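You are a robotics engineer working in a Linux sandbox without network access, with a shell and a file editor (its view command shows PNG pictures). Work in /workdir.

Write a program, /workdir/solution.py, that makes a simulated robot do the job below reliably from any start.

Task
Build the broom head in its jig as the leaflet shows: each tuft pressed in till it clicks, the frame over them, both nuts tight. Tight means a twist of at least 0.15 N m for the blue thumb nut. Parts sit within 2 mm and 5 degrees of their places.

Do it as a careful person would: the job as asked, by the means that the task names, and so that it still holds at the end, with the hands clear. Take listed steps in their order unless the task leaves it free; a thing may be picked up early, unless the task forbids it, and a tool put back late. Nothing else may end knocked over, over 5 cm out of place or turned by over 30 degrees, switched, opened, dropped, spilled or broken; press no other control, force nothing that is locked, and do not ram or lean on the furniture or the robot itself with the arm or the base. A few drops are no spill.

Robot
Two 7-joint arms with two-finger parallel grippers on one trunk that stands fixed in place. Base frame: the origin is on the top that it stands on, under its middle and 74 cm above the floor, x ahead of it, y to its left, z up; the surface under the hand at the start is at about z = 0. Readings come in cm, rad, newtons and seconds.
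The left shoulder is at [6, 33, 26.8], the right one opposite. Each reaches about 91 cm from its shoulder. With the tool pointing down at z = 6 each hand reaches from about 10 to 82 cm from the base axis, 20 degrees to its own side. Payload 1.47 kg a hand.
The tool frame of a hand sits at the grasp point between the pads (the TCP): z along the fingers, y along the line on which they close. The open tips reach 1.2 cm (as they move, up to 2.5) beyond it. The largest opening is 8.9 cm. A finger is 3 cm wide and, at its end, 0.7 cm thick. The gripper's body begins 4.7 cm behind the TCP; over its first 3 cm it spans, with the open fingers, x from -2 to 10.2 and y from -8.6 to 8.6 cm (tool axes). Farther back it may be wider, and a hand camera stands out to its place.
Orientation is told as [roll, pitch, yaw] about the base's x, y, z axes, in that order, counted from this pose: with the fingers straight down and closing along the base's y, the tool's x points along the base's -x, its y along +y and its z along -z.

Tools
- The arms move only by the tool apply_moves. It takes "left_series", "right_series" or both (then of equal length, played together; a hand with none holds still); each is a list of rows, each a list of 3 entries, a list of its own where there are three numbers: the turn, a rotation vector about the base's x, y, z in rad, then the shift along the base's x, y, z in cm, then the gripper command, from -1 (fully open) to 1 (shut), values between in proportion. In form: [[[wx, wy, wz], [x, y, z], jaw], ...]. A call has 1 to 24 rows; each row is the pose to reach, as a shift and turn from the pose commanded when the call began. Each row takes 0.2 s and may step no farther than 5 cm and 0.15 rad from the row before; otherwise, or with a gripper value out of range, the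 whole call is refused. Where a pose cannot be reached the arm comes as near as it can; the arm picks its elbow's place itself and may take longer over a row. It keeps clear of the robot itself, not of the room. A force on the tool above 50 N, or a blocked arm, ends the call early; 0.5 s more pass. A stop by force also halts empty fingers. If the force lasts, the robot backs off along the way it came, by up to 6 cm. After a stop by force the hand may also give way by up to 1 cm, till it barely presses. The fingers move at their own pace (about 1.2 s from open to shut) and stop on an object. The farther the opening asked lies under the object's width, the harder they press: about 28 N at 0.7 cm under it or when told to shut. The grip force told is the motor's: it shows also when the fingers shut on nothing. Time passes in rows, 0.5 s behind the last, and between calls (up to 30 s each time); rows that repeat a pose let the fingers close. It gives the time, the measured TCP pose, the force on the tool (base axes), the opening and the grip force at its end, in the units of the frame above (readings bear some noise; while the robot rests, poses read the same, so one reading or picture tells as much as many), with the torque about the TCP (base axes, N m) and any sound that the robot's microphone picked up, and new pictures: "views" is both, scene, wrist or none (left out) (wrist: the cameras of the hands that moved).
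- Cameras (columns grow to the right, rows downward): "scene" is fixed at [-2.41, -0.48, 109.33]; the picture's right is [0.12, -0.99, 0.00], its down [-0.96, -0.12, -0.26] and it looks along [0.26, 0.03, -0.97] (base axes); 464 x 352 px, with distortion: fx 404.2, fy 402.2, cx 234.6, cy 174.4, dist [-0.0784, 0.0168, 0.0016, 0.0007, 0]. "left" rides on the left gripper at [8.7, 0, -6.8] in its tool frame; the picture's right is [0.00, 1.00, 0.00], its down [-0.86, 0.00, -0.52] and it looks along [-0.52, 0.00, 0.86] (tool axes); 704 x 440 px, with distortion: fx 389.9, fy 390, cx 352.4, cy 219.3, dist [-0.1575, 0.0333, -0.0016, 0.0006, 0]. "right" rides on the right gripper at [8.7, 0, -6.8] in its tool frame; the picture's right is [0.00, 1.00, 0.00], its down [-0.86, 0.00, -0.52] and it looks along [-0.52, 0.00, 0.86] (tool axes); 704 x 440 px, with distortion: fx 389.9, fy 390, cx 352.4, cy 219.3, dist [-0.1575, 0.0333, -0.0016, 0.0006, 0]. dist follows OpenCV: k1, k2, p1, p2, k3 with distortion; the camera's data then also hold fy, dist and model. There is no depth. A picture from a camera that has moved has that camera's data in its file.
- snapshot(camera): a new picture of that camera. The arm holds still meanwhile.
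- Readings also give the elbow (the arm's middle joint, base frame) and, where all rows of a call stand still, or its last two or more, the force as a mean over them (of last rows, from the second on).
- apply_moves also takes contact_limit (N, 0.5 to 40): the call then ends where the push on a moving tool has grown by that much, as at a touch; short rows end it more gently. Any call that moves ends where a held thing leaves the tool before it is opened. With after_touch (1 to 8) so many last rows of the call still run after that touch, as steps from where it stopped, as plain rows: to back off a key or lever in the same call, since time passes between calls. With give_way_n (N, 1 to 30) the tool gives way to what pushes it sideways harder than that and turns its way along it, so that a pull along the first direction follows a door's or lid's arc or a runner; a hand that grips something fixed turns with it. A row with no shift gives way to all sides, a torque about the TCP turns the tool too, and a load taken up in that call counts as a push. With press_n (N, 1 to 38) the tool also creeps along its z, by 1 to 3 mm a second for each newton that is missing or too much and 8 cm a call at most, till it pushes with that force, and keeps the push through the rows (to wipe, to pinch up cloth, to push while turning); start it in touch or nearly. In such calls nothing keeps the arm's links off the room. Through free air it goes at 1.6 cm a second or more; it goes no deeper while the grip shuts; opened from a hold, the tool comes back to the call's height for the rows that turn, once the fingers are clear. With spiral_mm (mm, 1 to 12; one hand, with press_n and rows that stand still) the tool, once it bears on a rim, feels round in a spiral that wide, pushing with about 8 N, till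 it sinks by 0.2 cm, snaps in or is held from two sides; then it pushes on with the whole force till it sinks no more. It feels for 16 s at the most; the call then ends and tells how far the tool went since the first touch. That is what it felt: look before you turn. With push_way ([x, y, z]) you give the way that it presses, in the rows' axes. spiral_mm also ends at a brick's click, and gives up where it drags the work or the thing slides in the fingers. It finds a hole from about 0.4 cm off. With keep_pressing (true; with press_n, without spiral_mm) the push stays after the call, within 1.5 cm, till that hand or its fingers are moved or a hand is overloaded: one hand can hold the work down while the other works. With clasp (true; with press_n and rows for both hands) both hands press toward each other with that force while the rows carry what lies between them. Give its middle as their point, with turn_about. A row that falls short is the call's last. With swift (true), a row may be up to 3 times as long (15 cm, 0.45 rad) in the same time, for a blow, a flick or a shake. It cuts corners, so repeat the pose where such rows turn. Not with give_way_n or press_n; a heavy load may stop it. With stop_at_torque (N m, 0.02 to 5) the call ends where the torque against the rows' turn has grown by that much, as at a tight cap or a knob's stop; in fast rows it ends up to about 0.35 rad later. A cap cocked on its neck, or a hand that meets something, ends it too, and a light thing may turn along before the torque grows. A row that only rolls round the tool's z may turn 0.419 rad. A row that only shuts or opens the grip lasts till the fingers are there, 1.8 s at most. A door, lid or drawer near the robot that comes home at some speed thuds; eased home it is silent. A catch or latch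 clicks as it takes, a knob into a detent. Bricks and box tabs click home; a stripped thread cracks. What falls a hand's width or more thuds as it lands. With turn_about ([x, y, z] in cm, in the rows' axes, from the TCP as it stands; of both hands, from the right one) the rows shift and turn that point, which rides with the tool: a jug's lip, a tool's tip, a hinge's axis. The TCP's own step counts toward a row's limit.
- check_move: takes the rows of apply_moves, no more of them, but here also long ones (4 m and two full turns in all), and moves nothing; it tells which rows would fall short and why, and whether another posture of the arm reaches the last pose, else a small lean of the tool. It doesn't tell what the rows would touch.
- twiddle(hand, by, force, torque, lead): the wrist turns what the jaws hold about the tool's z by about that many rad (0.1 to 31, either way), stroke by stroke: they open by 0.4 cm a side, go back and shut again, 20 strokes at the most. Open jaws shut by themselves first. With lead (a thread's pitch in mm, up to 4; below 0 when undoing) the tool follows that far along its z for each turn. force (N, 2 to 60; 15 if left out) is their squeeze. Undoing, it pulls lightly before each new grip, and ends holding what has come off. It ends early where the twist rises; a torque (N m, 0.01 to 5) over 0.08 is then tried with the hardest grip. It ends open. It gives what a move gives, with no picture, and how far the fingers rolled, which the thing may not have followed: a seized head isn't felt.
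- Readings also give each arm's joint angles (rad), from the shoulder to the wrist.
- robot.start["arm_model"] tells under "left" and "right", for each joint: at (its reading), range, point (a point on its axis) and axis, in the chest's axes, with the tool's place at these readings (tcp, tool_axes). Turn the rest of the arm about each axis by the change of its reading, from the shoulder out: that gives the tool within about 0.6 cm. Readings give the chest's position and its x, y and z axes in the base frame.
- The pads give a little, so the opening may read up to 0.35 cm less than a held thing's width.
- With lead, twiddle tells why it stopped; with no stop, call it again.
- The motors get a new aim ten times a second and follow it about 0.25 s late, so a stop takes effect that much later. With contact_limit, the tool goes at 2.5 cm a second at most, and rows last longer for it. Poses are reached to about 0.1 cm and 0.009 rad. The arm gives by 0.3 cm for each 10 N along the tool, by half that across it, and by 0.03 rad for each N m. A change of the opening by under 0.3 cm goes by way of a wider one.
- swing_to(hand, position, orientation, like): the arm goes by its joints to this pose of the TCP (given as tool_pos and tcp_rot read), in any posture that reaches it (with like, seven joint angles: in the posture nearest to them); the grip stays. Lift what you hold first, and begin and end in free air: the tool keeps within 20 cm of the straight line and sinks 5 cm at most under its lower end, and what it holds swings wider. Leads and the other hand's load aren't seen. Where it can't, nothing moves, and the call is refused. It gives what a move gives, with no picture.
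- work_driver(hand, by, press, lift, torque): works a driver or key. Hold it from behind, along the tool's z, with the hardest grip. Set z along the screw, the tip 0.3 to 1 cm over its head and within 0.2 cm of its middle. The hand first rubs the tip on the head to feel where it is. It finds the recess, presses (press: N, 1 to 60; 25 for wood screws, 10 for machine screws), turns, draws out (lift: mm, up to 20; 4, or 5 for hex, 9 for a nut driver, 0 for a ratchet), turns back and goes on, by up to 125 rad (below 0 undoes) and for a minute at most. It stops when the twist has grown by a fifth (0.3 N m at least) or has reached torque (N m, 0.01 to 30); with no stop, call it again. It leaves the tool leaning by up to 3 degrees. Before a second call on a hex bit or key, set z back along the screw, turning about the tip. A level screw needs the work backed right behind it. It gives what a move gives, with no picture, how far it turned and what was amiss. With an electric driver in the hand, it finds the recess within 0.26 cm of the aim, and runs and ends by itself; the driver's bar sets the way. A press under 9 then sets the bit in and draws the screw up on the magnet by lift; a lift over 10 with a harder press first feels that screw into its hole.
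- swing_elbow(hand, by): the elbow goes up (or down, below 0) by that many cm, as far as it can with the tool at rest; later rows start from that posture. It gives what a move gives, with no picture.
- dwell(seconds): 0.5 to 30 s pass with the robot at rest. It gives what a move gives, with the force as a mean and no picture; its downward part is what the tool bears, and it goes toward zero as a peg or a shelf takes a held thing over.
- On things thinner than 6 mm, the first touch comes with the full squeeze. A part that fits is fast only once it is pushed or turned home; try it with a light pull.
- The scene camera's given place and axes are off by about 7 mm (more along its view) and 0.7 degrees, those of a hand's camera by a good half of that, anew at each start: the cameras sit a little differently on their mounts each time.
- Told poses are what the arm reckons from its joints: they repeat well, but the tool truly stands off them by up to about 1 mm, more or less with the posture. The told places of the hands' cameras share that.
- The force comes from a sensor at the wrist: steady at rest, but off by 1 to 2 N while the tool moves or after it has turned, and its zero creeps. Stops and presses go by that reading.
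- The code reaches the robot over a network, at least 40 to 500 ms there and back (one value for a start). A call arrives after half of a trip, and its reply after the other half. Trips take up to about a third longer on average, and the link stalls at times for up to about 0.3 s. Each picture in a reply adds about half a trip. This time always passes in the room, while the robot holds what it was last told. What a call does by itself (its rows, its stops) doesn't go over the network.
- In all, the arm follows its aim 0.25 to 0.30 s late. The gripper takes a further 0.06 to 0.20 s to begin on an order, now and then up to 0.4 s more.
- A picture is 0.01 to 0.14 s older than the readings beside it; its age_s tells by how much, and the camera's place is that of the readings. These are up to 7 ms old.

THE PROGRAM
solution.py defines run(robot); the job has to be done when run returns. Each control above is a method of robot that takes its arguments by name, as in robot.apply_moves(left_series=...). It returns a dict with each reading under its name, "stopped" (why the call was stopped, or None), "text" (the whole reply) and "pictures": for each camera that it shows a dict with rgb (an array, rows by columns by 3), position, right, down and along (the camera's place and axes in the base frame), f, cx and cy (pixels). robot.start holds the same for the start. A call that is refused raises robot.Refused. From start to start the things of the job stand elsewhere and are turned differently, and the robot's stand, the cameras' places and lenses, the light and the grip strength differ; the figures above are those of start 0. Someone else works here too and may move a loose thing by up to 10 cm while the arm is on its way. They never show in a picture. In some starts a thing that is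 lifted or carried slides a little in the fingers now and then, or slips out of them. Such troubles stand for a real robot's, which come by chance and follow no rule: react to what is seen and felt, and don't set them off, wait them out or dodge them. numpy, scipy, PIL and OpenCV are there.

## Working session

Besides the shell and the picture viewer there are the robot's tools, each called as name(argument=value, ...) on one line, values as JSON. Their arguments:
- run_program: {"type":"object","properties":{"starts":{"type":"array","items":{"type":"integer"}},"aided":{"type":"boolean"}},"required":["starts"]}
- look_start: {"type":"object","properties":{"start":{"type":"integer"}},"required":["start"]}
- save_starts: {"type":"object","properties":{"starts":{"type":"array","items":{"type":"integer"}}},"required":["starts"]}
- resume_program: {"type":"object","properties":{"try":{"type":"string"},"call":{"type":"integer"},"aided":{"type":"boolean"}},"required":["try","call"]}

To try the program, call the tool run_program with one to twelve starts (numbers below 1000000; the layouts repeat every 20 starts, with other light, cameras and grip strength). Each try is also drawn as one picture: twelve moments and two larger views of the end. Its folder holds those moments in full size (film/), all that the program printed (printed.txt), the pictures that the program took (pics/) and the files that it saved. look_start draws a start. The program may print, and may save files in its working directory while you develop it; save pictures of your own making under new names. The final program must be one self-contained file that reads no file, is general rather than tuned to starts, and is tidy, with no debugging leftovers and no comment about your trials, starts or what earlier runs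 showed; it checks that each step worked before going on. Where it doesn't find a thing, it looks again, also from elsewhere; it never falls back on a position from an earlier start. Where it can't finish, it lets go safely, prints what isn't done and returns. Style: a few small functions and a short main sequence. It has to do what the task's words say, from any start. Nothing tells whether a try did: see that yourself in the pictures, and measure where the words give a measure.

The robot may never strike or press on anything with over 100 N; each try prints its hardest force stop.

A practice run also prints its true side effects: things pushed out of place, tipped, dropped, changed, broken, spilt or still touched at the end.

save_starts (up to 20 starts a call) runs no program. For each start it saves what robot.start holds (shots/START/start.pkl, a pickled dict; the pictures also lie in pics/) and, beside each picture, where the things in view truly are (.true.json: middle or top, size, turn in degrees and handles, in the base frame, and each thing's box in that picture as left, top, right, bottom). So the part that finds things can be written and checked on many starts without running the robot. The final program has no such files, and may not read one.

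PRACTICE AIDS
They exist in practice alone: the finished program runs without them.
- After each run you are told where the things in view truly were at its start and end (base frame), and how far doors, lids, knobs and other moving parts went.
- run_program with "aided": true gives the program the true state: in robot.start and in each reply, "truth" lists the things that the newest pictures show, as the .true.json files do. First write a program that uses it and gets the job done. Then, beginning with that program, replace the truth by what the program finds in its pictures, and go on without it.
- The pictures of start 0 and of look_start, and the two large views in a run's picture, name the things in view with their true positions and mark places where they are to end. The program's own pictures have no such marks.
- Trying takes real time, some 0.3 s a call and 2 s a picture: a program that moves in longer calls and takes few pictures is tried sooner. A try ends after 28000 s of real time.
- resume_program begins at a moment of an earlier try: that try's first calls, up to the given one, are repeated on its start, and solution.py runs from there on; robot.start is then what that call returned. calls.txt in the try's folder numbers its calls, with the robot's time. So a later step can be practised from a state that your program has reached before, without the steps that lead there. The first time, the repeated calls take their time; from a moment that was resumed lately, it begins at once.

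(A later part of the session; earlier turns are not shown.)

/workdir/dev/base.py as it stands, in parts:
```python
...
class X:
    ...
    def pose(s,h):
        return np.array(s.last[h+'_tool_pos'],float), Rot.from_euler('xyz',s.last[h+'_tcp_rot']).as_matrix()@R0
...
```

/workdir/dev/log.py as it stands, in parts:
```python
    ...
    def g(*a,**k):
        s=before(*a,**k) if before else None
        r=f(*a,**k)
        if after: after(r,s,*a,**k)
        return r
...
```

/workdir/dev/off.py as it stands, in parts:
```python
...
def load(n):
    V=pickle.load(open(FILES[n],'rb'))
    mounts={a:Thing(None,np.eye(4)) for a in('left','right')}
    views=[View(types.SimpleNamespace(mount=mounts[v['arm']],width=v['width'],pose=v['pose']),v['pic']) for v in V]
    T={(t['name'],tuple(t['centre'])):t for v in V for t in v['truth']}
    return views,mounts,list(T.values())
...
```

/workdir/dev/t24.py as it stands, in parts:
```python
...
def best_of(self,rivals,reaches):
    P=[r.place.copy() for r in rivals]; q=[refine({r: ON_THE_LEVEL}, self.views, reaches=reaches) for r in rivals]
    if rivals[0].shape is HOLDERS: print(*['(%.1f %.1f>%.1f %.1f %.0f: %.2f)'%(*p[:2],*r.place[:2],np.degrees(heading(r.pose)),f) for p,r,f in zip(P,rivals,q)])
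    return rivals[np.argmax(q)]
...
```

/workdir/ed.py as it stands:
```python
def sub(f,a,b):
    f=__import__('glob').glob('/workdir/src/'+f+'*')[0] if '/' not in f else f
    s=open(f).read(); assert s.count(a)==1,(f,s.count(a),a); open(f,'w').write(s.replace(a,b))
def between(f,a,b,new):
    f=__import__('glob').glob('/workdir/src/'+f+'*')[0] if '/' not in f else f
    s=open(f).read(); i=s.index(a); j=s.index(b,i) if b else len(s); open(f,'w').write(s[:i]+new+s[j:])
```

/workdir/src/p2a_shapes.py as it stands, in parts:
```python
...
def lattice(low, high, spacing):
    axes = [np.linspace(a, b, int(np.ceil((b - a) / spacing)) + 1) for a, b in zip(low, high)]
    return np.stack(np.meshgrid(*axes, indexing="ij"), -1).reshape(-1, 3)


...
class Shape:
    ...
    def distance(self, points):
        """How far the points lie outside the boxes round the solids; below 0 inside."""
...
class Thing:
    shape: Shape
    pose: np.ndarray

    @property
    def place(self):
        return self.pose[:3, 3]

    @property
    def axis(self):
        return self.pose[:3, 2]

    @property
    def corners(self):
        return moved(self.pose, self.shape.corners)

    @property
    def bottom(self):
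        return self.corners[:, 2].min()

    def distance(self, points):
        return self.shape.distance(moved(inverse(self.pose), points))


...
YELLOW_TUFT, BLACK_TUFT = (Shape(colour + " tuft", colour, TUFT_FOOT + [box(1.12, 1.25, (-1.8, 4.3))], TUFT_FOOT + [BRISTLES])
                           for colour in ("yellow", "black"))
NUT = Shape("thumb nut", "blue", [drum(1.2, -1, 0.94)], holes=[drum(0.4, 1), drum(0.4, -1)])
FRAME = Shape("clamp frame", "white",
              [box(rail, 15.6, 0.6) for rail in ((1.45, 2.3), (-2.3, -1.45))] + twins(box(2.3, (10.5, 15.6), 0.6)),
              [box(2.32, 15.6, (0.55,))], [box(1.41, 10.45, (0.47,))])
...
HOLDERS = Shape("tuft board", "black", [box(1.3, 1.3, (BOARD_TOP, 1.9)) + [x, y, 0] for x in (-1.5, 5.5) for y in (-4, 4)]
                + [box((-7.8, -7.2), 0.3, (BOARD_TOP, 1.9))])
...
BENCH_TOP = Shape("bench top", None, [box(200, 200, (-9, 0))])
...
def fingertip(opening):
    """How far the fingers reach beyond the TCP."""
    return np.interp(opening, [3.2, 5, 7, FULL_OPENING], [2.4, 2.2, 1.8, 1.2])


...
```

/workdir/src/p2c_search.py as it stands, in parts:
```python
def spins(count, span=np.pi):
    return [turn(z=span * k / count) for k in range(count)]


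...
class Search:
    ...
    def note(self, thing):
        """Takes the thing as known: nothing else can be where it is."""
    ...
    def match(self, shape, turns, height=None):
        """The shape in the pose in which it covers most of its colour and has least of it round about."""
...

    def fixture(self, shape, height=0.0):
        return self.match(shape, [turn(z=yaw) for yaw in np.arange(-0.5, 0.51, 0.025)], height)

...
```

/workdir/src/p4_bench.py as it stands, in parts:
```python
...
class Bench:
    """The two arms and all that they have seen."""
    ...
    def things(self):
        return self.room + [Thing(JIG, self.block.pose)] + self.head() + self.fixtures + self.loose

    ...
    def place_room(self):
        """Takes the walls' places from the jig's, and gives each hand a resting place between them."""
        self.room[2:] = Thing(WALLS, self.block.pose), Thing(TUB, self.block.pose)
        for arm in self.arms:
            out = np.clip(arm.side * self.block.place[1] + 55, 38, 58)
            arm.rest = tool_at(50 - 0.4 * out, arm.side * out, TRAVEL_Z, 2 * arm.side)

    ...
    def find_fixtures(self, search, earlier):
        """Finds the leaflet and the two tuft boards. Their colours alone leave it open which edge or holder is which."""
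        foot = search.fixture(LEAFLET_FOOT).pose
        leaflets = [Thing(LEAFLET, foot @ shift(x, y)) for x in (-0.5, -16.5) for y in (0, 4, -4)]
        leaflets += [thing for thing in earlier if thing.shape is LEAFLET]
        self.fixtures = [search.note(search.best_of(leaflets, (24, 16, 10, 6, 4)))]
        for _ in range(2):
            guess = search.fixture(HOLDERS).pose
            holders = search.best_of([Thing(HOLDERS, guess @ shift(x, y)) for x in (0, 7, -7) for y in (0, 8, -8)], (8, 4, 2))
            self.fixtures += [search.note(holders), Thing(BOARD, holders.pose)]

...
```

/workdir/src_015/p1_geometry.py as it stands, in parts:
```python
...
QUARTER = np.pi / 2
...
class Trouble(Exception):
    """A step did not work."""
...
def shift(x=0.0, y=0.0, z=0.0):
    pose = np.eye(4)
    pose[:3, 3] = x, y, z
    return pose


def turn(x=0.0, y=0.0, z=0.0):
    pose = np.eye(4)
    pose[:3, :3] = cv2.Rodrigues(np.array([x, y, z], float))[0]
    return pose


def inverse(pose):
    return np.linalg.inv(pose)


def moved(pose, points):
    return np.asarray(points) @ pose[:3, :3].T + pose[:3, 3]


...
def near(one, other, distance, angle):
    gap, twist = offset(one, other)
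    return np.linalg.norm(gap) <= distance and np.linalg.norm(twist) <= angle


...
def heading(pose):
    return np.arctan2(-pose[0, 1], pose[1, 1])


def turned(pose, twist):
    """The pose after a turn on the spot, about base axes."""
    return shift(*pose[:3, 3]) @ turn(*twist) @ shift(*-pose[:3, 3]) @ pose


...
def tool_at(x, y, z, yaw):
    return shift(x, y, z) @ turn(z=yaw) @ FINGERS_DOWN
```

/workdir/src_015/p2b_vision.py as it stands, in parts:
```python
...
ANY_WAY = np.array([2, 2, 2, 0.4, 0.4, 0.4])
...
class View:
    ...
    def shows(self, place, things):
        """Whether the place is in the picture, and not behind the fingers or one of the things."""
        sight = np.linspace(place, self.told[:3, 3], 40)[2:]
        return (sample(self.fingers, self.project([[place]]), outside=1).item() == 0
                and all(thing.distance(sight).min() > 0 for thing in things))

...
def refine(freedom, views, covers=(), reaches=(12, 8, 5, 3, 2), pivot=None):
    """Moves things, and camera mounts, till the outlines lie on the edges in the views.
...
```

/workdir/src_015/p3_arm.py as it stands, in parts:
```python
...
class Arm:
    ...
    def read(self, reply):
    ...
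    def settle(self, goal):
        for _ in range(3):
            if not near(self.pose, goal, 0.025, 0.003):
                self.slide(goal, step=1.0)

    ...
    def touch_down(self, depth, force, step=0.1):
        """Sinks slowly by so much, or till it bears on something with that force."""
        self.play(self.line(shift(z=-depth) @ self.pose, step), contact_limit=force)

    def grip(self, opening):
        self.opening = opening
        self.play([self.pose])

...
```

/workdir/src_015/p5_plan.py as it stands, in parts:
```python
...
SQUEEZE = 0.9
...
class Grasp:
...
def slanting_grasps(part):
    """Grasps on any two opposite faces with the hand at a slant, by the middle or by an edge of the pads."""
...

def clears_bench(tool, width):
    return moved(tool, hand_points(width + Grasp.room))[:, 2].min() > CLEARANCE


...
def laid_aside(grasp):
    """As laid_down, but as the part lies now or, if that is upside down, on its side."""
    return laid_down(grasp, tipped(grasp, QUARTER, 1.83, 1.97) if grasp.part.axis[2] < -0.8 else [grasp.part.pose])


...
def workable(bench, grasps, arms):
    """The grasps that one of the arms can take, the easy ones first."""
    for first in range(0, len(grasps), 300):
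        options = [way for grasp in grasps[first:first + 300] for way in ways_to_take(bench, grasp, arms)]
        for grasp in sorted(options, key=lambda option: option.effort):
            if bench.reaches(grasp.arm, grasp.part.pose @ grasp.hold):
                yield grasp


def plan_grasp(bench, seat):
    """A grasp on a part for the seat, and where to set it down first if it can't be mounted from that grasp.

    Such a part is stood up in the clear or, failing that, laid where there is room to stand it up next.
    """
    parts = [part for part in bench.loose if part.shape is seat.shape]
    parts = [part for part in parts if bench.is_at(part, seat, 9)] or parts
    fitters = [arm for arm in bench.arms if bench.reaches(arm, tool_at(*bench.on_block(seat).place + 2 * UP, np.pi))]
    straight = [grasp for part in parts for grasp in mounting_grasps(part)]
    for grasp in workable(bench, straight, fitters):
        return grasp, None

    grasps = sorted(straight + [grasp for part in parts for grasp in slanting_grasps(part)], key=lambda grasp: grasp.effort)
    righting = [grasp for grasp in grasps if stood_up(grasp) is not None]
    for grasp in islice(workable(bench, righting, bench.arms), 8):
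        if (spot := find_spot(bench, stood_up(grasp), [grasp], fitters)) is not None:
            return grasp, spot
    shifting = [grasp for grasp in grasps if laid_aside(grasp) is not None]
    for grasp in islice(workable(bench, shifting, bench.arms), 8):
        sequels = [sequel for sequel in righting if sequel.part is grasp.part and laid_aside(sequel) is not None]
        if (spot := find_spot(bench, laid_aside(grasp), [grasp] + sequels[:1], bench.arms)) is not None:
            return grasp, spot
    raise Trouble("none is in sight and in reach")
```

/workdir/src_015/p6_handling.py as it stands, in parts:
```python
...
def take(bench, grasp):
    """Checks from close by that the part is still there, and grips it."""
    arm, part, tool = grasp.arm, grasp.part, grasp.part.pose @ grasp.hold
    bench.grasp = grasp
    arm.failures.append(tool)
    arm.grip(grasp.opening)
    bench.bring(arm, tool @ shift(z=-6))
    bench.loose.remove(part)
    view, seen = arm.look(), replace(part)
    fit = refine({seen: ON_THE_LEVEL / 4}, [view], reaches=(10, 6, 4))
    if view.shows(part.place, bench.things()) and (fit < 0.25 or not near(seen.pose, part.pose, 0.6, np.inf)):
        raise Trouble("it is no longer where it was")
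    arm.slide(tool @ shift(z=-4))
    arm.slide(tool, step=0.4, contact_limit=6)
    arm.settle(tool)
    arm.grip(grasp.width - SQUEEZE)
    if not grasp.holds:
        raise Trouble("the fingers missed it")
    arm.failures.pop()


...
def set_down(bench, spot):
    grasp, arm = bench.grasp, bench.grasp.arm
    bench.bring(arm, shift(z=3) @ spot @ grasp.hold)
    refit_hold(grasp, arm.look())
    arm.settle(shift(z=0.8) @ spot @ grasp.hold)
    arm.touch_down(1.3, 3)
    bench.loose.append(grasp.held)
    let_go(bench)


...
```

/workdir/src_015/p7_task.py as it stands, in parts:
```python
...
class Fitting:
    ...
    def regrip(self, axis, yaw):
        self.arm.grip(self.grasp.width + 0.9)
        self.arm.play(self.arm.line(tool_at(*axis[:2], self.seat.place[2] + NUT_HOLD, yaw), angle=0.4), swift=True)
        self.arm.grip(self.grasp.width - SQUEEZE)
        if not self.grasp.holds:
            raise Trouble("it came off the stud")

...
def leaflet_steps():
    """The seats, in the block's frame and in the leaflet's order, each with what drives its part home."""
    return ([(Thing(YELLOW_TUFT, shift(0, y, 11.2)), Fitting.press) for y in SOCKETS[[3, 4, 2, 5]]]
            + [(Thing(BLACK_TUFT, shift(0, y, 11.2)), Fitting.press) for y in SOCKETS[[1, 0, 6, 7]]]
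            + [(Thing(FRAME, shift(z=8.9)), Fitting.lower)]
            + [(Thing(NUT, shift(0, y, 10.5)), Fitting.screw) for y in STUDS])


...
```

```bash
cd /workdir && python3 - <<'E'
from ed import *
sub('p2c','''    def fixture(self, shape, height=0.0):
        return self.match(shape, [turn(z=yaw) for yaw in np.arange(-0.5, 0.51, 0.025)], height)''','''    def fixture(self, shape, height=0.0, about=0.0, play=0.5):
        return self.match(shape, [turn(z=about + yaw) for yaw in np.arange(-play, play + 0.01, 0.025)], height)''')
between('p4','            guess = search.fixture(HOLDERS)','            self.fixtures += [search.note(holders)','''            guess = search.fixture(HOLDERS, about=heading(self.block.pose), play=0.2).pose
            rivals = [Thing(HOLDERS, guess @ shift(x, y)) for x in (0, 7, -7) for y in (0, 8, -8)]
            rivals += [thing for thing in earlier if thing.shape is HOLDERS and near(thing.pose, guess, 15, np.inf)]
            holders = search.best_of(rivals, (8, 4, 2))
''')
E
cat > dev/t25.py <<'E'
__name__='x'
exec(open('/workdir/dev/t9.py').read())
import collections
def scene(seed):
    r=np.random.default_rng(seed); n=seed%20
    class R: start=pickle.load(open(f'/workdir/shots/{n}/start.pkl','rb'))
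    b=Bench(R); N={k:v for k,v in globals().items() if isinstance(v,Shape) and k.isupper()}
    L,rs,m=pickle.load(open(f'/tmp/bench{n}.pkl','rb')); b.room,b.fixtures,b.loose,(b.block,)=[[Thing(N.get(k,NUT),p) for k,p in l] for l in L]
    b.place_room(); nut=seed//20%3==0; m=r.integers(9,11) if nut else r.integers(0,8); steps=leaflet_steps()
    for s,_ in steps[:m+1]:
        b.loose.remove([p for p in b.loose if p.shape is s.shape][0])
        if s.shape not in(NUT,FRAME): s.pose=s.pose@turn(z=QUARTER)
    b.mounted=[s for s,_ in steps[:m]]; seat=steps[m][0]
    pts=np.vstack([lattice(s.min(0),s.max(0),.5) for s in seat.shape.solids]) if not nut else seat.shape.corners
    while True:
        att=turn(z=r.uniform(0,6.3))@(turn(y=QUARTER*(r.random()<.3)) if nut else turn(y=QUARTER))
        p=Thing(seat.shape,shift(r.uniform(14,58),b.block.place[1]+r.uniform(-45,45),0)@att); p.pose=shift(z=-p.bottom)@p.pose
        for z in (0,.9,1.6,1.9):
            q=Thing(p.shape,shift(z=z+.01)@p.pose)
            if all(t.distance(moved(q.pose,pts)).min()>0 for t in b.things()):
                if z==0 or min(t.distance(q.place*[1,1,0]+[0,0,z]) for t in b.things())<.3: b.loose=[x for x in b.loose if x.shape is not q.shape]+[q]; return b,seat,q
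                break
if sys.argv[1:]:
  k=int(sys.argv[1]); C=collections.Counter()
  for seed in (list(map(int,sys.argv[2:])) or range(240))[k::2]:
    b,seat,q=scene(seed); t0=time.time()
    try: g,sp=plan_grasp(b,seat); res='direct' if sp is None else 'up' if sp[2,2]>.8 else 'aside'
    except Trouble: res='FAIL'
    if res=='FAIL' or sys.argv[2:]: print(seed,res,q.shape.colour,(q.place-b.block.place).round(1),q.axis.round(1),'x%.0f'%q.place[0],[t.shape.name for t in b.things() if t is not q and t.distance(q.corners).min()<2.5 and t.shape is not BENCH_TOP],'%.0fs'%(time.time()-t0),'' if res=='FAIL' else 'w%.1f e%.1f'%(g.width,g.effort),flush=True)
    C[q.shape is NUT,res]+=1
  print(C)
E
export OMP_NUM_THREADS=1 OPENBLAS_NUM_THREADS=1; (timeout 570 python3 dev/t25.py 0 > /tmp/r0.txt 2>&1 &  timeout 570 python3 dev/t25.py 1 > /tmp/r1.txt 2>&1; wait); cat /tmp/r[01].txt | sed 's/  */ /g'
```

```text
36 FAIL yellow [-3. 3.2 2.8] [-0.4 -0.9 0. ] x36 ['jig', 'broom block', 'clamp frame'] 29s 
38 FAIL yellow [ 6.3 12.1 2.8] [-0. 1. 0.] x46 ['jig', 'black tuft'] 26s 
56 FAIL yellow [17.7 20.2 1.2] [1. 0.1 0. ] x57 ['leaflet'] 21s 
66 FAIL blue [-1.1 -3.6 2.8] [ 0.6 -0.8 0. ] x33 ['jig', 'broom block'] 37s 
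84 FAIL black [11.9 13.4 1.2] [0.1 1. 0. ] x46 ['leaflet'] 22s 
120 FAIL blue [3.4 7. 2.8] [0.9 0.4 0. ] x43 ['jig', 'broom block'] 30s 
172 FAIL yellow [-18.3 31.4 1.2] [-0.9 -0.4 0. ] x21 ['tuft board', 'black tuft'] 15s 
61 FAIL blue [ 5.7 -6. 2.6] [0. 0. 1.] x45 ['jig'] 155s 
83 FAIL black [-2.2 -6.7 2.8] [-0.8 0.6 0. ] x37 ['jig', 'broom block', 'clamp frame'] 31s 
93 FAIL black [-0.2 -5.9 2.8] [-1. -0.3 0. ] x34 ['jig', 'broom block', 'clamp frame'] 39s 
109 FAIL black [ 3.4 44.9 1.2] [-1. -0. 0.] x38 ['washing tub'] 14s 
```

```bash
cd /workdir && cat > dev/t26.py <<'E'
import sys
A=sys.argv[1:]; sys.argv[1:]=[]
exec(open('/workdir/dev/t25.py').read())
def s60():
    b,seat,q=scene(20); d=pickle.load(open(sorted(glob.glob('/workdir/runs/015_start60/state*'))[-1],'rb'))
    b.room,b.fixtures,b.loose,b.mounted,(b.block,)=[[Thing(globals()[k],p) for k,p in l] for l in d['lists']]
    V=[lv('015_start60',i) for i in range(119,135)]; V=[v for v in V if v.shows(np.array([38.9,24.4,2]),b.things())]
    R=[Thing(BLACK_TUFT,shift(38.9,24.4,2)@turn(z=a)@turn(y=1.54)@turn(z=r)) for r in np.arange(8)*.39 for a in (0,.2)]
    q=max(R,key=lambda r:refine({r:ANY_WAY},V)); print(q.pose); b.loose.append(q); return b,leaflet_steps()[7][0],q
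base=pinches
SETS={'collar':lambda s:[(-3.15,sp[:3,1],w,3) for sp,w in zip(spins(4,2*np.pi),[3.76,2.36]*2)],
 'roll':lambda s:[(h,(sp@turn(z=a))[:3,1],3.1,3) for h in (3.2,1.2,-.6) for sp in spins(4,2*np.pi) for a in (.35,-.35)],
 'yaw':lambda s:[(h,(sp@turn(x=a))[:3,1],4.1,3) for h in (3.2,1.2,-.6) for sp in spins(4,2*np.pi) for a in (.45,-.45)],
 'yaw2':lambda s:[(h,(sp@turn(x=a))[:3,1],6.5,3) for h in (3.2,0,-3) for sp in spins(4,2*np.pi) for a in (.78,-.78)],
 'end':lambda s:[(4,sp[:3,1],2.45,3) for sp in spins(4,2*np.pi)]+[(-4,sp[:3,1],1.6,3) for sp in spins(4,2*np.pi)]}
for seed in A:
    b,seat,q=s60() if seed=='60' else scene(int(seed)); out=[]
    for k,f in SETS.items():
        pinches=f; G=sorted(slanting_grasps(q),key=lambda g:g.effort)
        g=next(workable(b,G,b.arms),None)
        out.append(k+':'+('-' if g is None else 'e%.0f/%.0f'%(g.effort,np.degrees(np.arccos(-(q.pose@g.hold)[2,2])))))
    print(seed,*out,flush=True)
E
export OMP_NUM_THREADS=1 OPENBLAS_NUM_THREADS=1; (timeout 570 python3 dev/t26.py 60 36 38 56 84 > /tmp/r0.txt 2>&1 &  timeout 570 python3 dev/t26.py 172 83 93 109 > /tmp/r1.txt 2>&1; wait); cat /tmp/r[01].txt | sed 's/  */ /g'
```

```text
[[-0.22 -0.04 0.98 38.97]
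 [ 0.97 0.08 0.22 24.37]
 [-0.08 1. 0.02 1.87]
 [ 0. 0. 0. 1. ]]
60 collar:- roll:e20/25 yaw:- yaw2:e14/4 end:e15/5
36 collar:- roll:- yaw:- yaw2:- end:-
38 collar:- roll:- yaw:- yaw2:e20/38 end:-
172 collar:- roll:e17/25 yaw:e11/30 yaw2:e15/30 end:-
83 collar:- roll:- yaw:e15/23 yaw2:e15/23 end:-
93 collar:- roll:- yaw:e18/52 yaw2:- end:e26/38
109 collar:- roll:e14/20 yaw:- yaw2:- end:-
```

```bash
cd /workdir && python3 - <<'E'
from ed import *
between('p5','''    @property
    def holds(self):''','''    @property
    def held''','''    @property
    def shut(self):
        """The opening that squeezes the part, also once it has turned square to the pads."""
        return min(self.width, 4.6 if self.part.shape is FRAME else 2.45) - SQUEEZE

    @property
    def holds(self):
        return self.arm.opening == self.shut and self.shut + 0.45 < self.arm.width < self.width + 0.45

''')
sub('p5','''def clears_bench(''','''def rough_grasps(part):
    """Grasps at random and not square to the part. They will do to draw it out of a tight corner."""
    dice = np.random.default_rng(0)
    points = moved(part.pose, np.vstack([lattice(solid.min(0), solid.max(0), 0.4) for solid in part.shape.solids]))
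    for _ in range(8000):
        middle = points[np.linalg.norm(points - dice.choice(points), axis=1) < 2.5].mean(0)
        tool = turned(tool_at(*middle, dice.uniform(0, 2 * np.pi)), dice.normal(0, [0.4, 0.4, 0]))
        local = moved(inverse(tool), points)
        across = local[(abs(local[:, 0]) < 1.6) & (abs(local[:, 2]) < 2), 1]
        width, inset = np.ptp(across), dice.uniform(0.2, 1)
        tool = tool @ shift(0, across.min() + width / 2, inset - fingertip(width))
        if width < 7 and abs(tool[2, 1]) < 0.5 and clears_bench(tool, min(width, 2.5)):
            yield Grasp(part, inverse(part.pose) @ tool, width, width + 6 * abs(tool[2, 1]) + 4 / 9 ** inset)


def clears_bench(''')
between('p5','''    shifting = [grasp''','    raise Trouble("none','''    for choice in grasps, (grasp for part in parts for grasp in rough_grasps(part)):
        for grasp in islice(workable(bench, [grasp for grasp in choice if laid_aside(grasp) is not None], bench.arms), 8):
            sequels = [sequel for sequel in righting if sequel.part is grasp.part and laid_aside(sequel) is not None]
            if (spot := find_spot(bench, laid_aside(grasp), [grasp] + sequels[:1], bench.arms)) is not None:
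                return grasp, spot
''')
sub('p5','''    for first in range(0, len(grasps), 300):''','''    grasps.sort(key=lambda grasp: grasp.effort)
    for first in range(0, len(grasps), 300):''')
sub('p5','''grasps = sorted(straight + [grasp for part in parts for grasp in slanting_grasps(part)], key=lambda grasp: grasp.effort)''','''grasps = straight + [grasp for part in parts for grasp in slanting_grasps(part)]''')
sub('p6','arm.grip(grasp.width - SQUEEZE)','arm.grip(grasp.shut)')
sub('p7','self.arm.grip(self.grasp.width - SQUEEZE)','self.arm.grip(self.grasp.shut)')
sub('p6','''    arm.settle(shift(z=0.8) @ spot @ grasp.hold)
    arm.touch_down(1.3, 3)
''','''    arm.settle(shift(z=2) @ spot @ grasp.hold)
    arm.touch_down(3.5, 3, step=0.15)
''')
E
cat > dev/t27.py <<'E'
import sys
A=sys.argv[1:]; sys.argv[1:]=[]
exec(open('/workdir/dev/t26.py').read().split('base=pinches')[0].replace('A=sys.argv[1:]; ','').replace('print(q.pose); ',''))
fs=find_spot
def find_spot(b,rest,gs,arms):
    t=time.time(); r=fs(b,rest,gs,arms)
    if r is None: print('   no spot',gs[0].arm.name,len(gs),'%.0fs'%(time.time()-t),end='')
    return r
for seed in A:
    b,seat,q=s60() if seed=='60' else scene(int(seed)); t0=time.time()
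    try: g,sp=plan_grasp(b,seat); t=q.pose@g.hold; print(seed,'e%.1f w%.1f'%(g.effort,g.width),'z',t[:3,2],'y in part',g.hold[:3,1],'at',moved(g.hold,[0,0,fingertip(g.width)]),end=' ')
    except Trouble: print(seed,'FAIL',end=' ')
    print('%.0fs'%(time.time()-t0),flush=True)
E
export OMP_NUM_THREADS=1 OPENBLAS_NUM_THREADS=1; (timeout 570 python3 dev/t27.py 60 36 38 56 84 66 > /tmp/r0.txt 2>&1 &  timeout 570 python3 dev/t27.py 172 83 93 109 120 61 > /tmp/r1.txt 2>&1; wait); cat /tmp/r[01].txt | sed 's/  */ /g'
```

```text
60 FAIL 56s
36 FAIL 42s
38 FAIL 43s
56 FAIL 27s
84 e12.4 w4.0 z [-0.03 -0.04 -1. ] y in part [-0. 0.89 0.46] at [ 0.75 0.25 -3.06] 36s
66 FAIL 73s
 no spot left 2 8s no spot left 2 8s172 FAIL 40s
83 FAIL 46s
93 FAIL 58s
109 e13.1 w6.3 z [ 0.05 0.05 -1. ] y in part [-0.07 -0.46 -0.89] at [ 0.34 1.1 -1.8 ] 20s
120 FAIL 82s
61 FAIL 166s
```

```bash
cd /workdir; ls; wc -l src/*.py; cat build.sh; cat ed.py; cat lg.sh; cat par.sh
```

```text
build.sh
dev
dump.py
ed.py
lg.sh
m.py
mont.py
par.sh
pics
runs
shots
solution.py
src
src_013b
src_014
src_015
start0
t1.py
v
   95 src/p1_geometry.py
  119 src/p2a_shapes.py
  143 src/p2b_vision.py
  162 src/p2c_search.py
  126 src/p3_arm.py
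  159 src/p4_bench.py
  201 src/p5_plan.py
  102 src/p6_handling.py
  161 src/p7_task.py
 1268 total
#!/bin/sh
cd /workdir && cat src/p*.py "$@" > solution.py
def sub(f,a,b):
    f=__import__('glob').glob('/workdir/src/'+f+'*')[0] if '/' not in f else f
    s=open(f).read(); assert s.count(a)==1,(f,s.count(a),a); open(f,'w').write(s.replace(a,b))
def between(f,a,b,new):
    f=__import__('glob').glob('/workdir/src/'+f+'*')[0] if '/' not in f else f
    s=open(f).read(); i=s.index(a); j=s.index(b,i) if b else len(s); open(f,'w').write(s[:i]+new+s[j:])
#!/bin/sh
# lg.sh run pattern
grep -E "$2" runs/$1/log.txt | sed 's/  */ /g; s/stopped in row//; s/the force on the tool changed.*along as t\?/F/; s/<run_path>.Trouble: //; s/np.float64//' | cut -c1-${3:-170}
#!/bin/sh
export OMP_NUM_THREADS=1 OPENBLAS_NUM_THREADS=1
(timeout 560 python3 -u $1 0 1 2 3 4 5 6 7 8 9 > /tmp/a.txt 2>&1 & timeout 560 python3 -u $1 10 11 12 13 14 15 16 17 18 19 > /tmp/b.txt 2>&1; wait); cat /tmp/a.txt /tmp/b.txt | sed 's/  */ /g'
```

```bash
cd /workdir; cat src/p0*.py src/p1*.py 2>/dev/null | head -420
```

```text
"""Builds the broom head in its jig: eight tufts, the clamp frame and two thumb nuts.

Lengths are in cm, angles in rad. A pose is a 4 x 4 matrix, in the base frame unless told otherwise.
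"""
from contextlib import suppress
from dataclasses import dataclass, replace
from functools import cache
from itertools import islice, product, takewhile

import cv2
import numpy as np
from scipy import ndimage
from scipy.spatial.transform import Rotation

QUARTER = np.pi / 2
UP = np.array([0.0, 0.0, 1.0])
FINGERS_DOWN = np.diag([-1.0, 1.0, -1.0, 1.0])
FLIP = np.diag([1.0, -1.0, -1.0, 1.0])
FULL_OPENING = 8.9
TRAVEL_Z = 27.0     # a carried tuft clears the seated ones, and the wrist stays under the shelf


class Trouble(Exception):
    """A step did not work."""


# ---------------------------------------------------------------- geometry

def shift(x=0.0, y=0.0, z=0.0):
    pose = np.eye(4)
    pose[:3, 3] = x, y, z
    return pose


def turn(x=0.0, y=0.0, z=0.0):
    pose = np.eye(4)
    pose[:3, :3] = cv2.Rodrigues(np.array([x, y, z], float))[0]
    return pose


def inverse(pose):
    return np.linalg.inv(pose)


def moved(pose, points):
    return np.asarray(points) @ pose[:3, :3].T + pose[:3, 3]


def nudge(step):
    """The pose made of a shift and a rotation vector."""
    return shift(*step[:3]) @ turn(*step[3:])


def offset(start, end):
    """The shift and the rotation vector from one pose to another, in base axes."""
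    return end[:3, 3] - start[:3, 3], Rotation.from_matrix(end[:3, :3] @ start[:3, :3].T).as_rotvec()


def near(one, other, distance, angle):
    gap, twist = offset(one, other)
    return np.linalg.norm(gap) <= distance and np.linalg.norm(twist) <= angle


def lean(axis):
    """The rotation vector that tips the vertical onto this axis."""
    cross = np.cross(UP, axis)
    sine = np.linalg.norm(cross)
    return cross / max(sine, 1e-9) * np.arctan2(sine, axis[2])


def heading(pose):
    return np.arctan2(-pose[0, 1], pose[1, 1])


def turned(pose, twist):
    """The pose after a turn on the spot, about base axes."""
    return shift(*pose[:3, 3]) @ turn(*twist) @ shift(*-pose[:3, 3]) @ pose


def upright(pose):
    return turned(pose, -lean(pose[:3, 2]))


def raised(pose):
    return shift(z=max(0, TRAVEL_Z - pose[2, 3])) @ pose


def wrist(tool):
    return moved(tool, [0, 0, -25])


def tool_at(x, y, z, yaw):
    return shift(x, y, z) @ turn(z=yaw) @ FINGERS_DOWN
```

```bash
cd /workdir; cat src/p2a*.py src/p2b*.py
```

```text
# ---------------------------------------------------------------- shapes

def lattice(low, high, spacing):
    axes = [np.linspace(a, b, int(np.ceil((b - a) / spacing)) + 1) for a, b in zip(low, high)]
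    return np.stack(np.meshgrid(*axes, indexing="ij"), -1).reshape(-1, 3)


def box(*spans):
    """The corners of a box; a single number spans from minus to plus that much."""
    return np.array(list(product(*[(-s, s) if np.isscalar(s) else s for s in spans])), float)


def drum(radius, *heights):
    angles = np.arange(16) * np.pi / 8
    return np.array([[radius * np.cos(a), radius * np.sin(a), z] for a in angles for z in heights])


def twins(solid):
    return [solid, solid * [1, -1, 1]]


class Shape:
    """Convex solids, each given by its corners. Flat things show best by their top faces and the holes in them."""

    def __init__(self, name, colour, solids, faces=None, holes=()):
        self.name, self.colour, self.solids = name, colour, solids
        self.faces, self.holes = faces or solids, holes
        self.corners = np.vstack(solids)

    def distance(self, points):
        """How far the points lie outside the boxes round the solids; below 0 inside."""
        nearest = np.inf
        for solid in self.solids:
            beyond = np.maximum(solid.min(0) - points, points - solid.max(0))
            nearest = np.minimum(nearest, np.linalg.norm(beyond.clip(0), axis=-1) + beyond.max(-1).clip(None, 0))
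        return nearest


@dataclass(eq=False)
class Thing:
    shape: Shape
    pose: np.ndarray

    @property
    def place(self):
        return self.pose[:3, 3]

    @property
    def axis(self):
        return self.pose[:3, 2]

    @property
    def corners(self):
        return moved(self.pose, self.shape.corners)

    @property
    def bottom(self):
        return self.corners[:, 2].min()

    def distance(self, points):
        return self.shape.distance(moved(inverse(self.pose), points))


SOCKETS = 2.6 * (np.arange(8) - 3.5)
STUDS = (14.2, -14.2)
BLOCK_BOTTOM, BLOCK_TOP, PAD_TOP, STUD_TOP, BOARD_TOP = 6.2, 7.9, 8.2, 11.1, 0.9
FRAME_REST = 3.4    # the height of the frame's middle where it waits on the jig

TUFT_FOOT = [box(0.79, 0.79, (-4.3, -3.3)), box(1.18, 1.88, (-3.3, -3.0)), box(0.88, 0.88, (-3.0, -1.8))]
BRISTLES = np.vstack([box(0.76, 0.76, (-1.8,)), box(1.06, 1.18, (4.2,))])
YELLOW_TUFT, BLACK_TUFT = (Shape(colour + " tuft", colour, TUFT_FOOT + [box(1.12, 1.25, (-1.8, 4.3))], TUFT_FOOT + [BRISTLES])
                           for colour in ("yellow", "black"))
NUT = Shape("thumb nut", "blue", [drum(1.2, -1, 0.94)], holes=[drum(0.4, 1), drum(0.4, -1)])
FRAME = Shape("clamp frame", "white",
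              [box(rail, 15.6, 0.6) for rail in ((1.45, 2.3), (-2.3, -1.45))] + twins(box(2.3, (10.5, 15.6), 0.6)),
              [box(2.32, 15.6, (0.55,))], [box(1.41, 10.45, (0.47,))])
BLOCK = Shape("broom block", "red",
              [box(2.5, 15.8, (BLOCK_BOTTOM, BLOCK_TOP))] + twins(box(2.5, (10.6, 15.8), (BLOCK_BOTTOM, PAD_TOP))),
              [box(2.53, 10.7, (BLOCK_TOP,))] + twins(box(2.5, (10.7, 15.7), (PAD_TOP,))),
              [box(0.84, 0.84, (BLOCK_TOP - 0.1,)) + [0, y, 0] for y in SOCKETS])
HOLDERS = Shape("tuft board", "black", [box(1.3, 1.3, (BOARD_TOP, 1.9)) + [x, y, 0] for x in (-1.5, 5.5) for y in (-4, 4)]
                + [box((-7.8, -7.2), 0.3, (BOARD_TOP, 1.9))])
BOARD = Shape("tuft board", None, [box(10.5, 8.5, (0, BOARD_TOP))])
LEAFLET_FOOT = Shape("leaflet", "white", [box((0, 2), 21, (0, 1))])
LEAFLET = Shape("leaflet", "white", [box((0.53 * z, 19.5), 21.3, (0, z + 2.5)) for z in range(0, 26, 2)],
                [np.vstack([box((0,), 21, (0.1,)), box((14,), 21, (26.4,))])])
JIG = Shape("jig", None, [box((-14, 6), 16.5, (0, 1.6)), box(1.6, 1.6, (0, BLOCK_BOTTOM))]
            + twins(box((-12.7, -6.3), (11.4, 12.6), (0, FRAME_REST - 0.6)))
            + twins(box(3.5, (10.7, 16.5), (0, 6.8))) + twins(box(0.4, (13.8, 14.6), (0, STUD_TOP))))
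BENCH_TOP = Shape("bench top", None, [box(200, 200, (-9, 0))])
# The walls with the shelf, and the washing tub, as they lie round the jig.
WALLS = Shape("walls", None, [box((34, 60), 200, 200), box(200, (-90, -69), 200), box((1, 60), 200, (65, 200))])
TUB = Shape("washing tub", "blue", [box((-12.5, 13.5), (48.5, 77.5), (0, 7))])
# The camera post, with the berth that a forearm has to give it, and the feet of the two arms.
ROBOT = Shape("robot", None, [box((-9, 5), 5, (0, 30)), box((-9, 8.5), 8.5, (30, 100))]
              + twins(box((1, 11), (28, 38), (0, 34))) + twins(box((-0.5, 12.5), (26.5, 39.5), (0, 1.5))))
RESTING_HAND = Shape("resting hand", None, [box(10, 10, (-34, 2))])


def fingertip(opening):
    """How far the fingers reach beyond the TCP."""
    return np.interp(opening, [3.2, 5, 7, FULL_OPENING], [2.4, 2.2, 1.8, 1.2])


def fingers(opening):
    finger = [box(1.6, (0, 0.7), (-4, 0)), box(0.9, (0, 1.5), (-5, -0.8)), box(0.9, (0, 2.6), (-5.5, -4.1))]
    return Shape("fingers", None, [twin for part in finger for twin in twins(part + [0, opening / 2, fingertip(opening)])])


@cache
def hand_points(opening):
    """Points that fill the gripper with its links, camera and wrist, in the tool frame."""
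    body = [box(3.2, 5.8, (-8, -4.4)), box(4.4, 5.8, (-16, -8)), box(5, 5, (-30, -16)),
            box((3, 11.8), 2.6, (-10.5, -5.6)), box((-6, -4), 2.5, (-13.6, -9))]
    links = twins(box(1.2, (4, opening / 2 + 3.4), (-5, -2.6))) + twins(box(1, (5, opening / 3 + 5.9), (-10, -4)))
    low_tips = [solid + [0, 0, fingertip(opening - 2) - fingertip(opening)] for solid in fingers(opening).solids]
    return np.vstack([lattice(solid.min(0), solid.max(0), spacing)
                      for solids, spacing in ((low_tips, 0.8), (links, 1.5), (body, 2.5)) for solid in solids])

# ---------------------------------------------------------------- vision

# Each colour with the mix of red, green and blue in which it stands out from its surroundings.
TINTS = {"yellow": (0, 1, -1.4), "black": (-1, 0, 0), "blue": (-1, 0, 0.85), "white": (0, 0, 1), "red": (1.2, -0.9, 0)}
CELL = 0.5
ON_THE_LEVEL = np.array([2, 2, 0, 0, 0, 0.4])
ACROSS_THE_ROW = np.array([0.25, 0, 0, 0, 0, 0.01])
ANY_WAY = np.array([2, 2, 2, 0.4, 0.4, 0.4])
IN_THE_HAND = np.array([0.15, 0.2, 0.12, 0.005, 0.02, 0.01])
MOUNT_PLAY = np.array([0.4, 0.4, 0.4, 0.008, 0.008, 0.008])


def split_colours(rgb):
    """For each colour, how surely each pixel has it, from 0 to 1."""
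    r, g, b = np.moveaxis(rgb + 0.04, 2, 0)
    margins = {"yellow": np.minimum((g - 1.4 * b) / r - 0.25, 1.1 - g / r),
               "black": np.min([0.31 - r + 0.45 * b, 0.6 - b, 0.08 - g + r], 0),
               "blue": np.minimum(0.77 - r / b, b - 0.25),
               "white": np.minimum(0.24 - abs(b / r - 1), g - 0.55),
               "red": np.minimum((r + b - 2 * g) / r - 0.27, 0.8 - b / r)}
    return {colour: np.clip(0.5 + 7 * margin, 0, 1) for colour, margin in margins.items()}


def sample(image, pixels, outside=0):
    return cv2.remap(image, pixels.astype(np.float32), None, cv2.INTER_LINEAR, borderValue=outside)


class View:
    """A picture from a hand camera."""

    def __init__(self, arm, picture):
        self.picture, self.mount = picture, arm.mount
        self.told = shift(*picture["position"])
        self.told[:3, :3] = np.transpose([picture["right"], picture["down"], picture["along"]])
        rgb = cv2.GaussianBlur(picture["rgb"].astype(np.float32), (0, 0), 0.8)
        self.rgb = rgb / np.float32(np.percentile(rgb[..., 0], 75))
        self.fingers = self.cover([Thing(fingers(arm.width), arm.pose)], margin=7)

    def local(self, points):
        return moved(inverse(self.told @ self.mount.pose), points)

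    def project(self, points):
        local = self.local(points)
        x, y = np.moveaxis(local[..., :2] / local[..., 2:].clip(0.5), -1, 0)
        k1, k2, p1, p2, _ = self.picture["dist"]
        square = np.minimum(x * x + y * y, 2.5)
        gain = 1 + square * (k1 + k2 * square) + 2 * (p1 * y + p2 * x)
        return np.stack([(x * gain + p2 * square) * self.picture["f"] + self.picture["cx"],
                         (y * gain + p1 * square) * self.picture["fy"] + self.picture["cy"]], -1)

    def shows(self, place, things):
        """Whether the place is in the picture, and not behind the fingers or one of the things."""
        sight = np.linspace(place, self.told[:3, 3], 40)[2:]
        return (sample(self.fingers, self.project([[place]]), outside=1).item() == 0
                and all(thing.distance(sight).min() > 0 for thing in things))

    def contour(self, corners):
        """Points round the outline of a convex solid, clockwise in the picture."""
        local = self.local(corners)
        flat = (local[:, :2] / local[:, 2:].clip(0.5)).astype(np.float32)
        ring = corners[cv2.convexHull(flat, returnPoints=False)[:, 0]]
        sides = np.roll(ring, -1, 0) - ring
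        counts = (np.linalg.norm(sides, axis=1) / 0.35).astype(int) + 1
        shares = np.concatenate([np.arange(count) / count for count in counts])
        return ring.repeat(counts, 0) + sides.repeat(counts, 0) * shares[:, None]

    def fill(self, rings):
        mask = np.zeros(self.rgb.shape[:2], np.uint8)
        for ring in rings:
            cv2.fillPoly(mask, [np.round(self.project(ring).clip(-5000, 5000)).astype(np.int32)], 1)
        return mask

    def cover(self, things, margin):
        """1 where the things show in the picture, or within so many pixels of them."""
        rings = [self.contour(moved(thing.pose, solid)) for thing in things for solid in thing.shape.solids]
        return cv2.dilate(self.fill(rings), np.ones((2 * margin + 1,) * 2))

    def edges(self, thing, reach, hidden):
        """Points of the thing's visible outline, their outward directions and where the picture has that edge."""
        faces = [self.contour(moved(thing.pose, face)) for face in thing.shape.faces]
        eye = moved(inverse(thing.pose), self.told[:3, 3])
        rings = faces + [self.contour(moved(thing.pose, hole))[::-1] for hole in thing.shape.holes
                         if eye[2] * np.sign(hole[0, 2]) > 0.3 * np.linalg.norm(eye)]
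        starts, ends = np.vstack(rings), np.vstack([np.roll(ring, -1, 0) for ring in rings])
        outward = (self.project(ends) - self.project(starts)) @ [[0, -1], [1, 0]]
        outward /= np.linalg.norm(outward, axis=1, keepdims=True) + 1e-9
        points = (starts + ends) / 2
        steps = np.arange(-reach - 3, reach + 4)
        lines = self.project(points)[:, None] + steps[:, None] * outward[:, None]
        inner = sample(self.fill(faces), lines[:, steps == 2])[:, 0] > 0.5
        inner[sum(map(len, faces)):] = False
        shown = ~inner & ~sample(hidden, lines[:, abs(steps) <= 3], outside=1).any(1)

        rgb = sample(self.rgb, lines)
        tint, colours = rgb @ TINTS[thing.shape.colour], split_colours(rgb)
        own = colours[thing.shape.colour]
        if thing.shape is NUT:      # its flanks look black under a light from above
            own = np.maximum(own, colours["black"] / 2)
        fall = -np.gradient(tint, axis=1)
        before, here, after = fall[:, 2:-4], fall[:, 3:-3], fall[:, 4:-2]
        strength = here * (here > before) * (here >= after) * own[:, :-6] * (1 - 0.6 * own[:, 6:])
        best = np.arange(len(points)), (strength / (1 + (steps[3:-3] / reach) ** 2)).argmax(1)
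        miss = best[1] - reach + (after - before)[best] / (2 * (2 * here - before - after)[best]).clip(1e-6)
        miss[strength[best] < 0.012] = np.nan
        return moved(inverse(thing.pose), points[shown]), outward[shown], miss[shown]


def refine(freedom, views, covers=(), reaches=(12, 8, 5, 3, 2), pivot=None):
    """Moves things, and camera mounts, till the outlines lie on the edges in the views.

    freedom tells for each how far it may well be off, along and about the base's or the pivot's axes.
    Returns the share of the outline that then matches.
    """
    hidden = [np.maximum(view.fingers, view.cover(covers, margin=3)) for view in views]
    guesses = {thing: thing.pose for thing in freedom}
    spread = np.concatenate(list(freedom.values()))

    def put(steps):
        for (thing, guess), step in zip(guesses.items(), (steps * spread).reshape(-1, 6)):
            axes = shift(*guess[:3, 3]) if pivot is None else pivot
            thing.pose = axes @ nudge(step) @ inverse(axes) @ guess

    def outline(steps):
        put(steps)
        return np.concatenate([(view.project(moved(thing.pose, points)) * outward).sum(1)
                               for view, thing, points, outward, _ in edges])

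    steps = np.zeros(len(spread))
    for reach in reaches:
        edges = [(view, thing, *view.edges(thing, reach, mask))
                 for view, mask in zip(views, hidden) for thing in freedom if thing.shape]
        miss = np.concatenate([edge[-1] for edge in edges])
        found, miss = np.isfinite(miss), np.nan_to_num(miss)
        level = outline(steps)
        slopes = np.transpose([(outline(steps + tick) - level) * 1e3 for tick in np.eye(len(steps)) / 1e3])
        change = 0 * steps
        for _ in range(6):
            weighted = slopes.T * found / (1 + (3 * (miss - slopes @ change) / reach) ** 2) ** 2
            change = np.linalg.solve(weighted @ slopes + 4 * np.eye(len(steps)), weighted @ miss - 4 * steps)
        steps = steps + change
        put(steps)
    return (found * np.exp(-2 * ((miss - slopes @ change) / reach) ** 2)).sum() / (len(miss) + 5)
```

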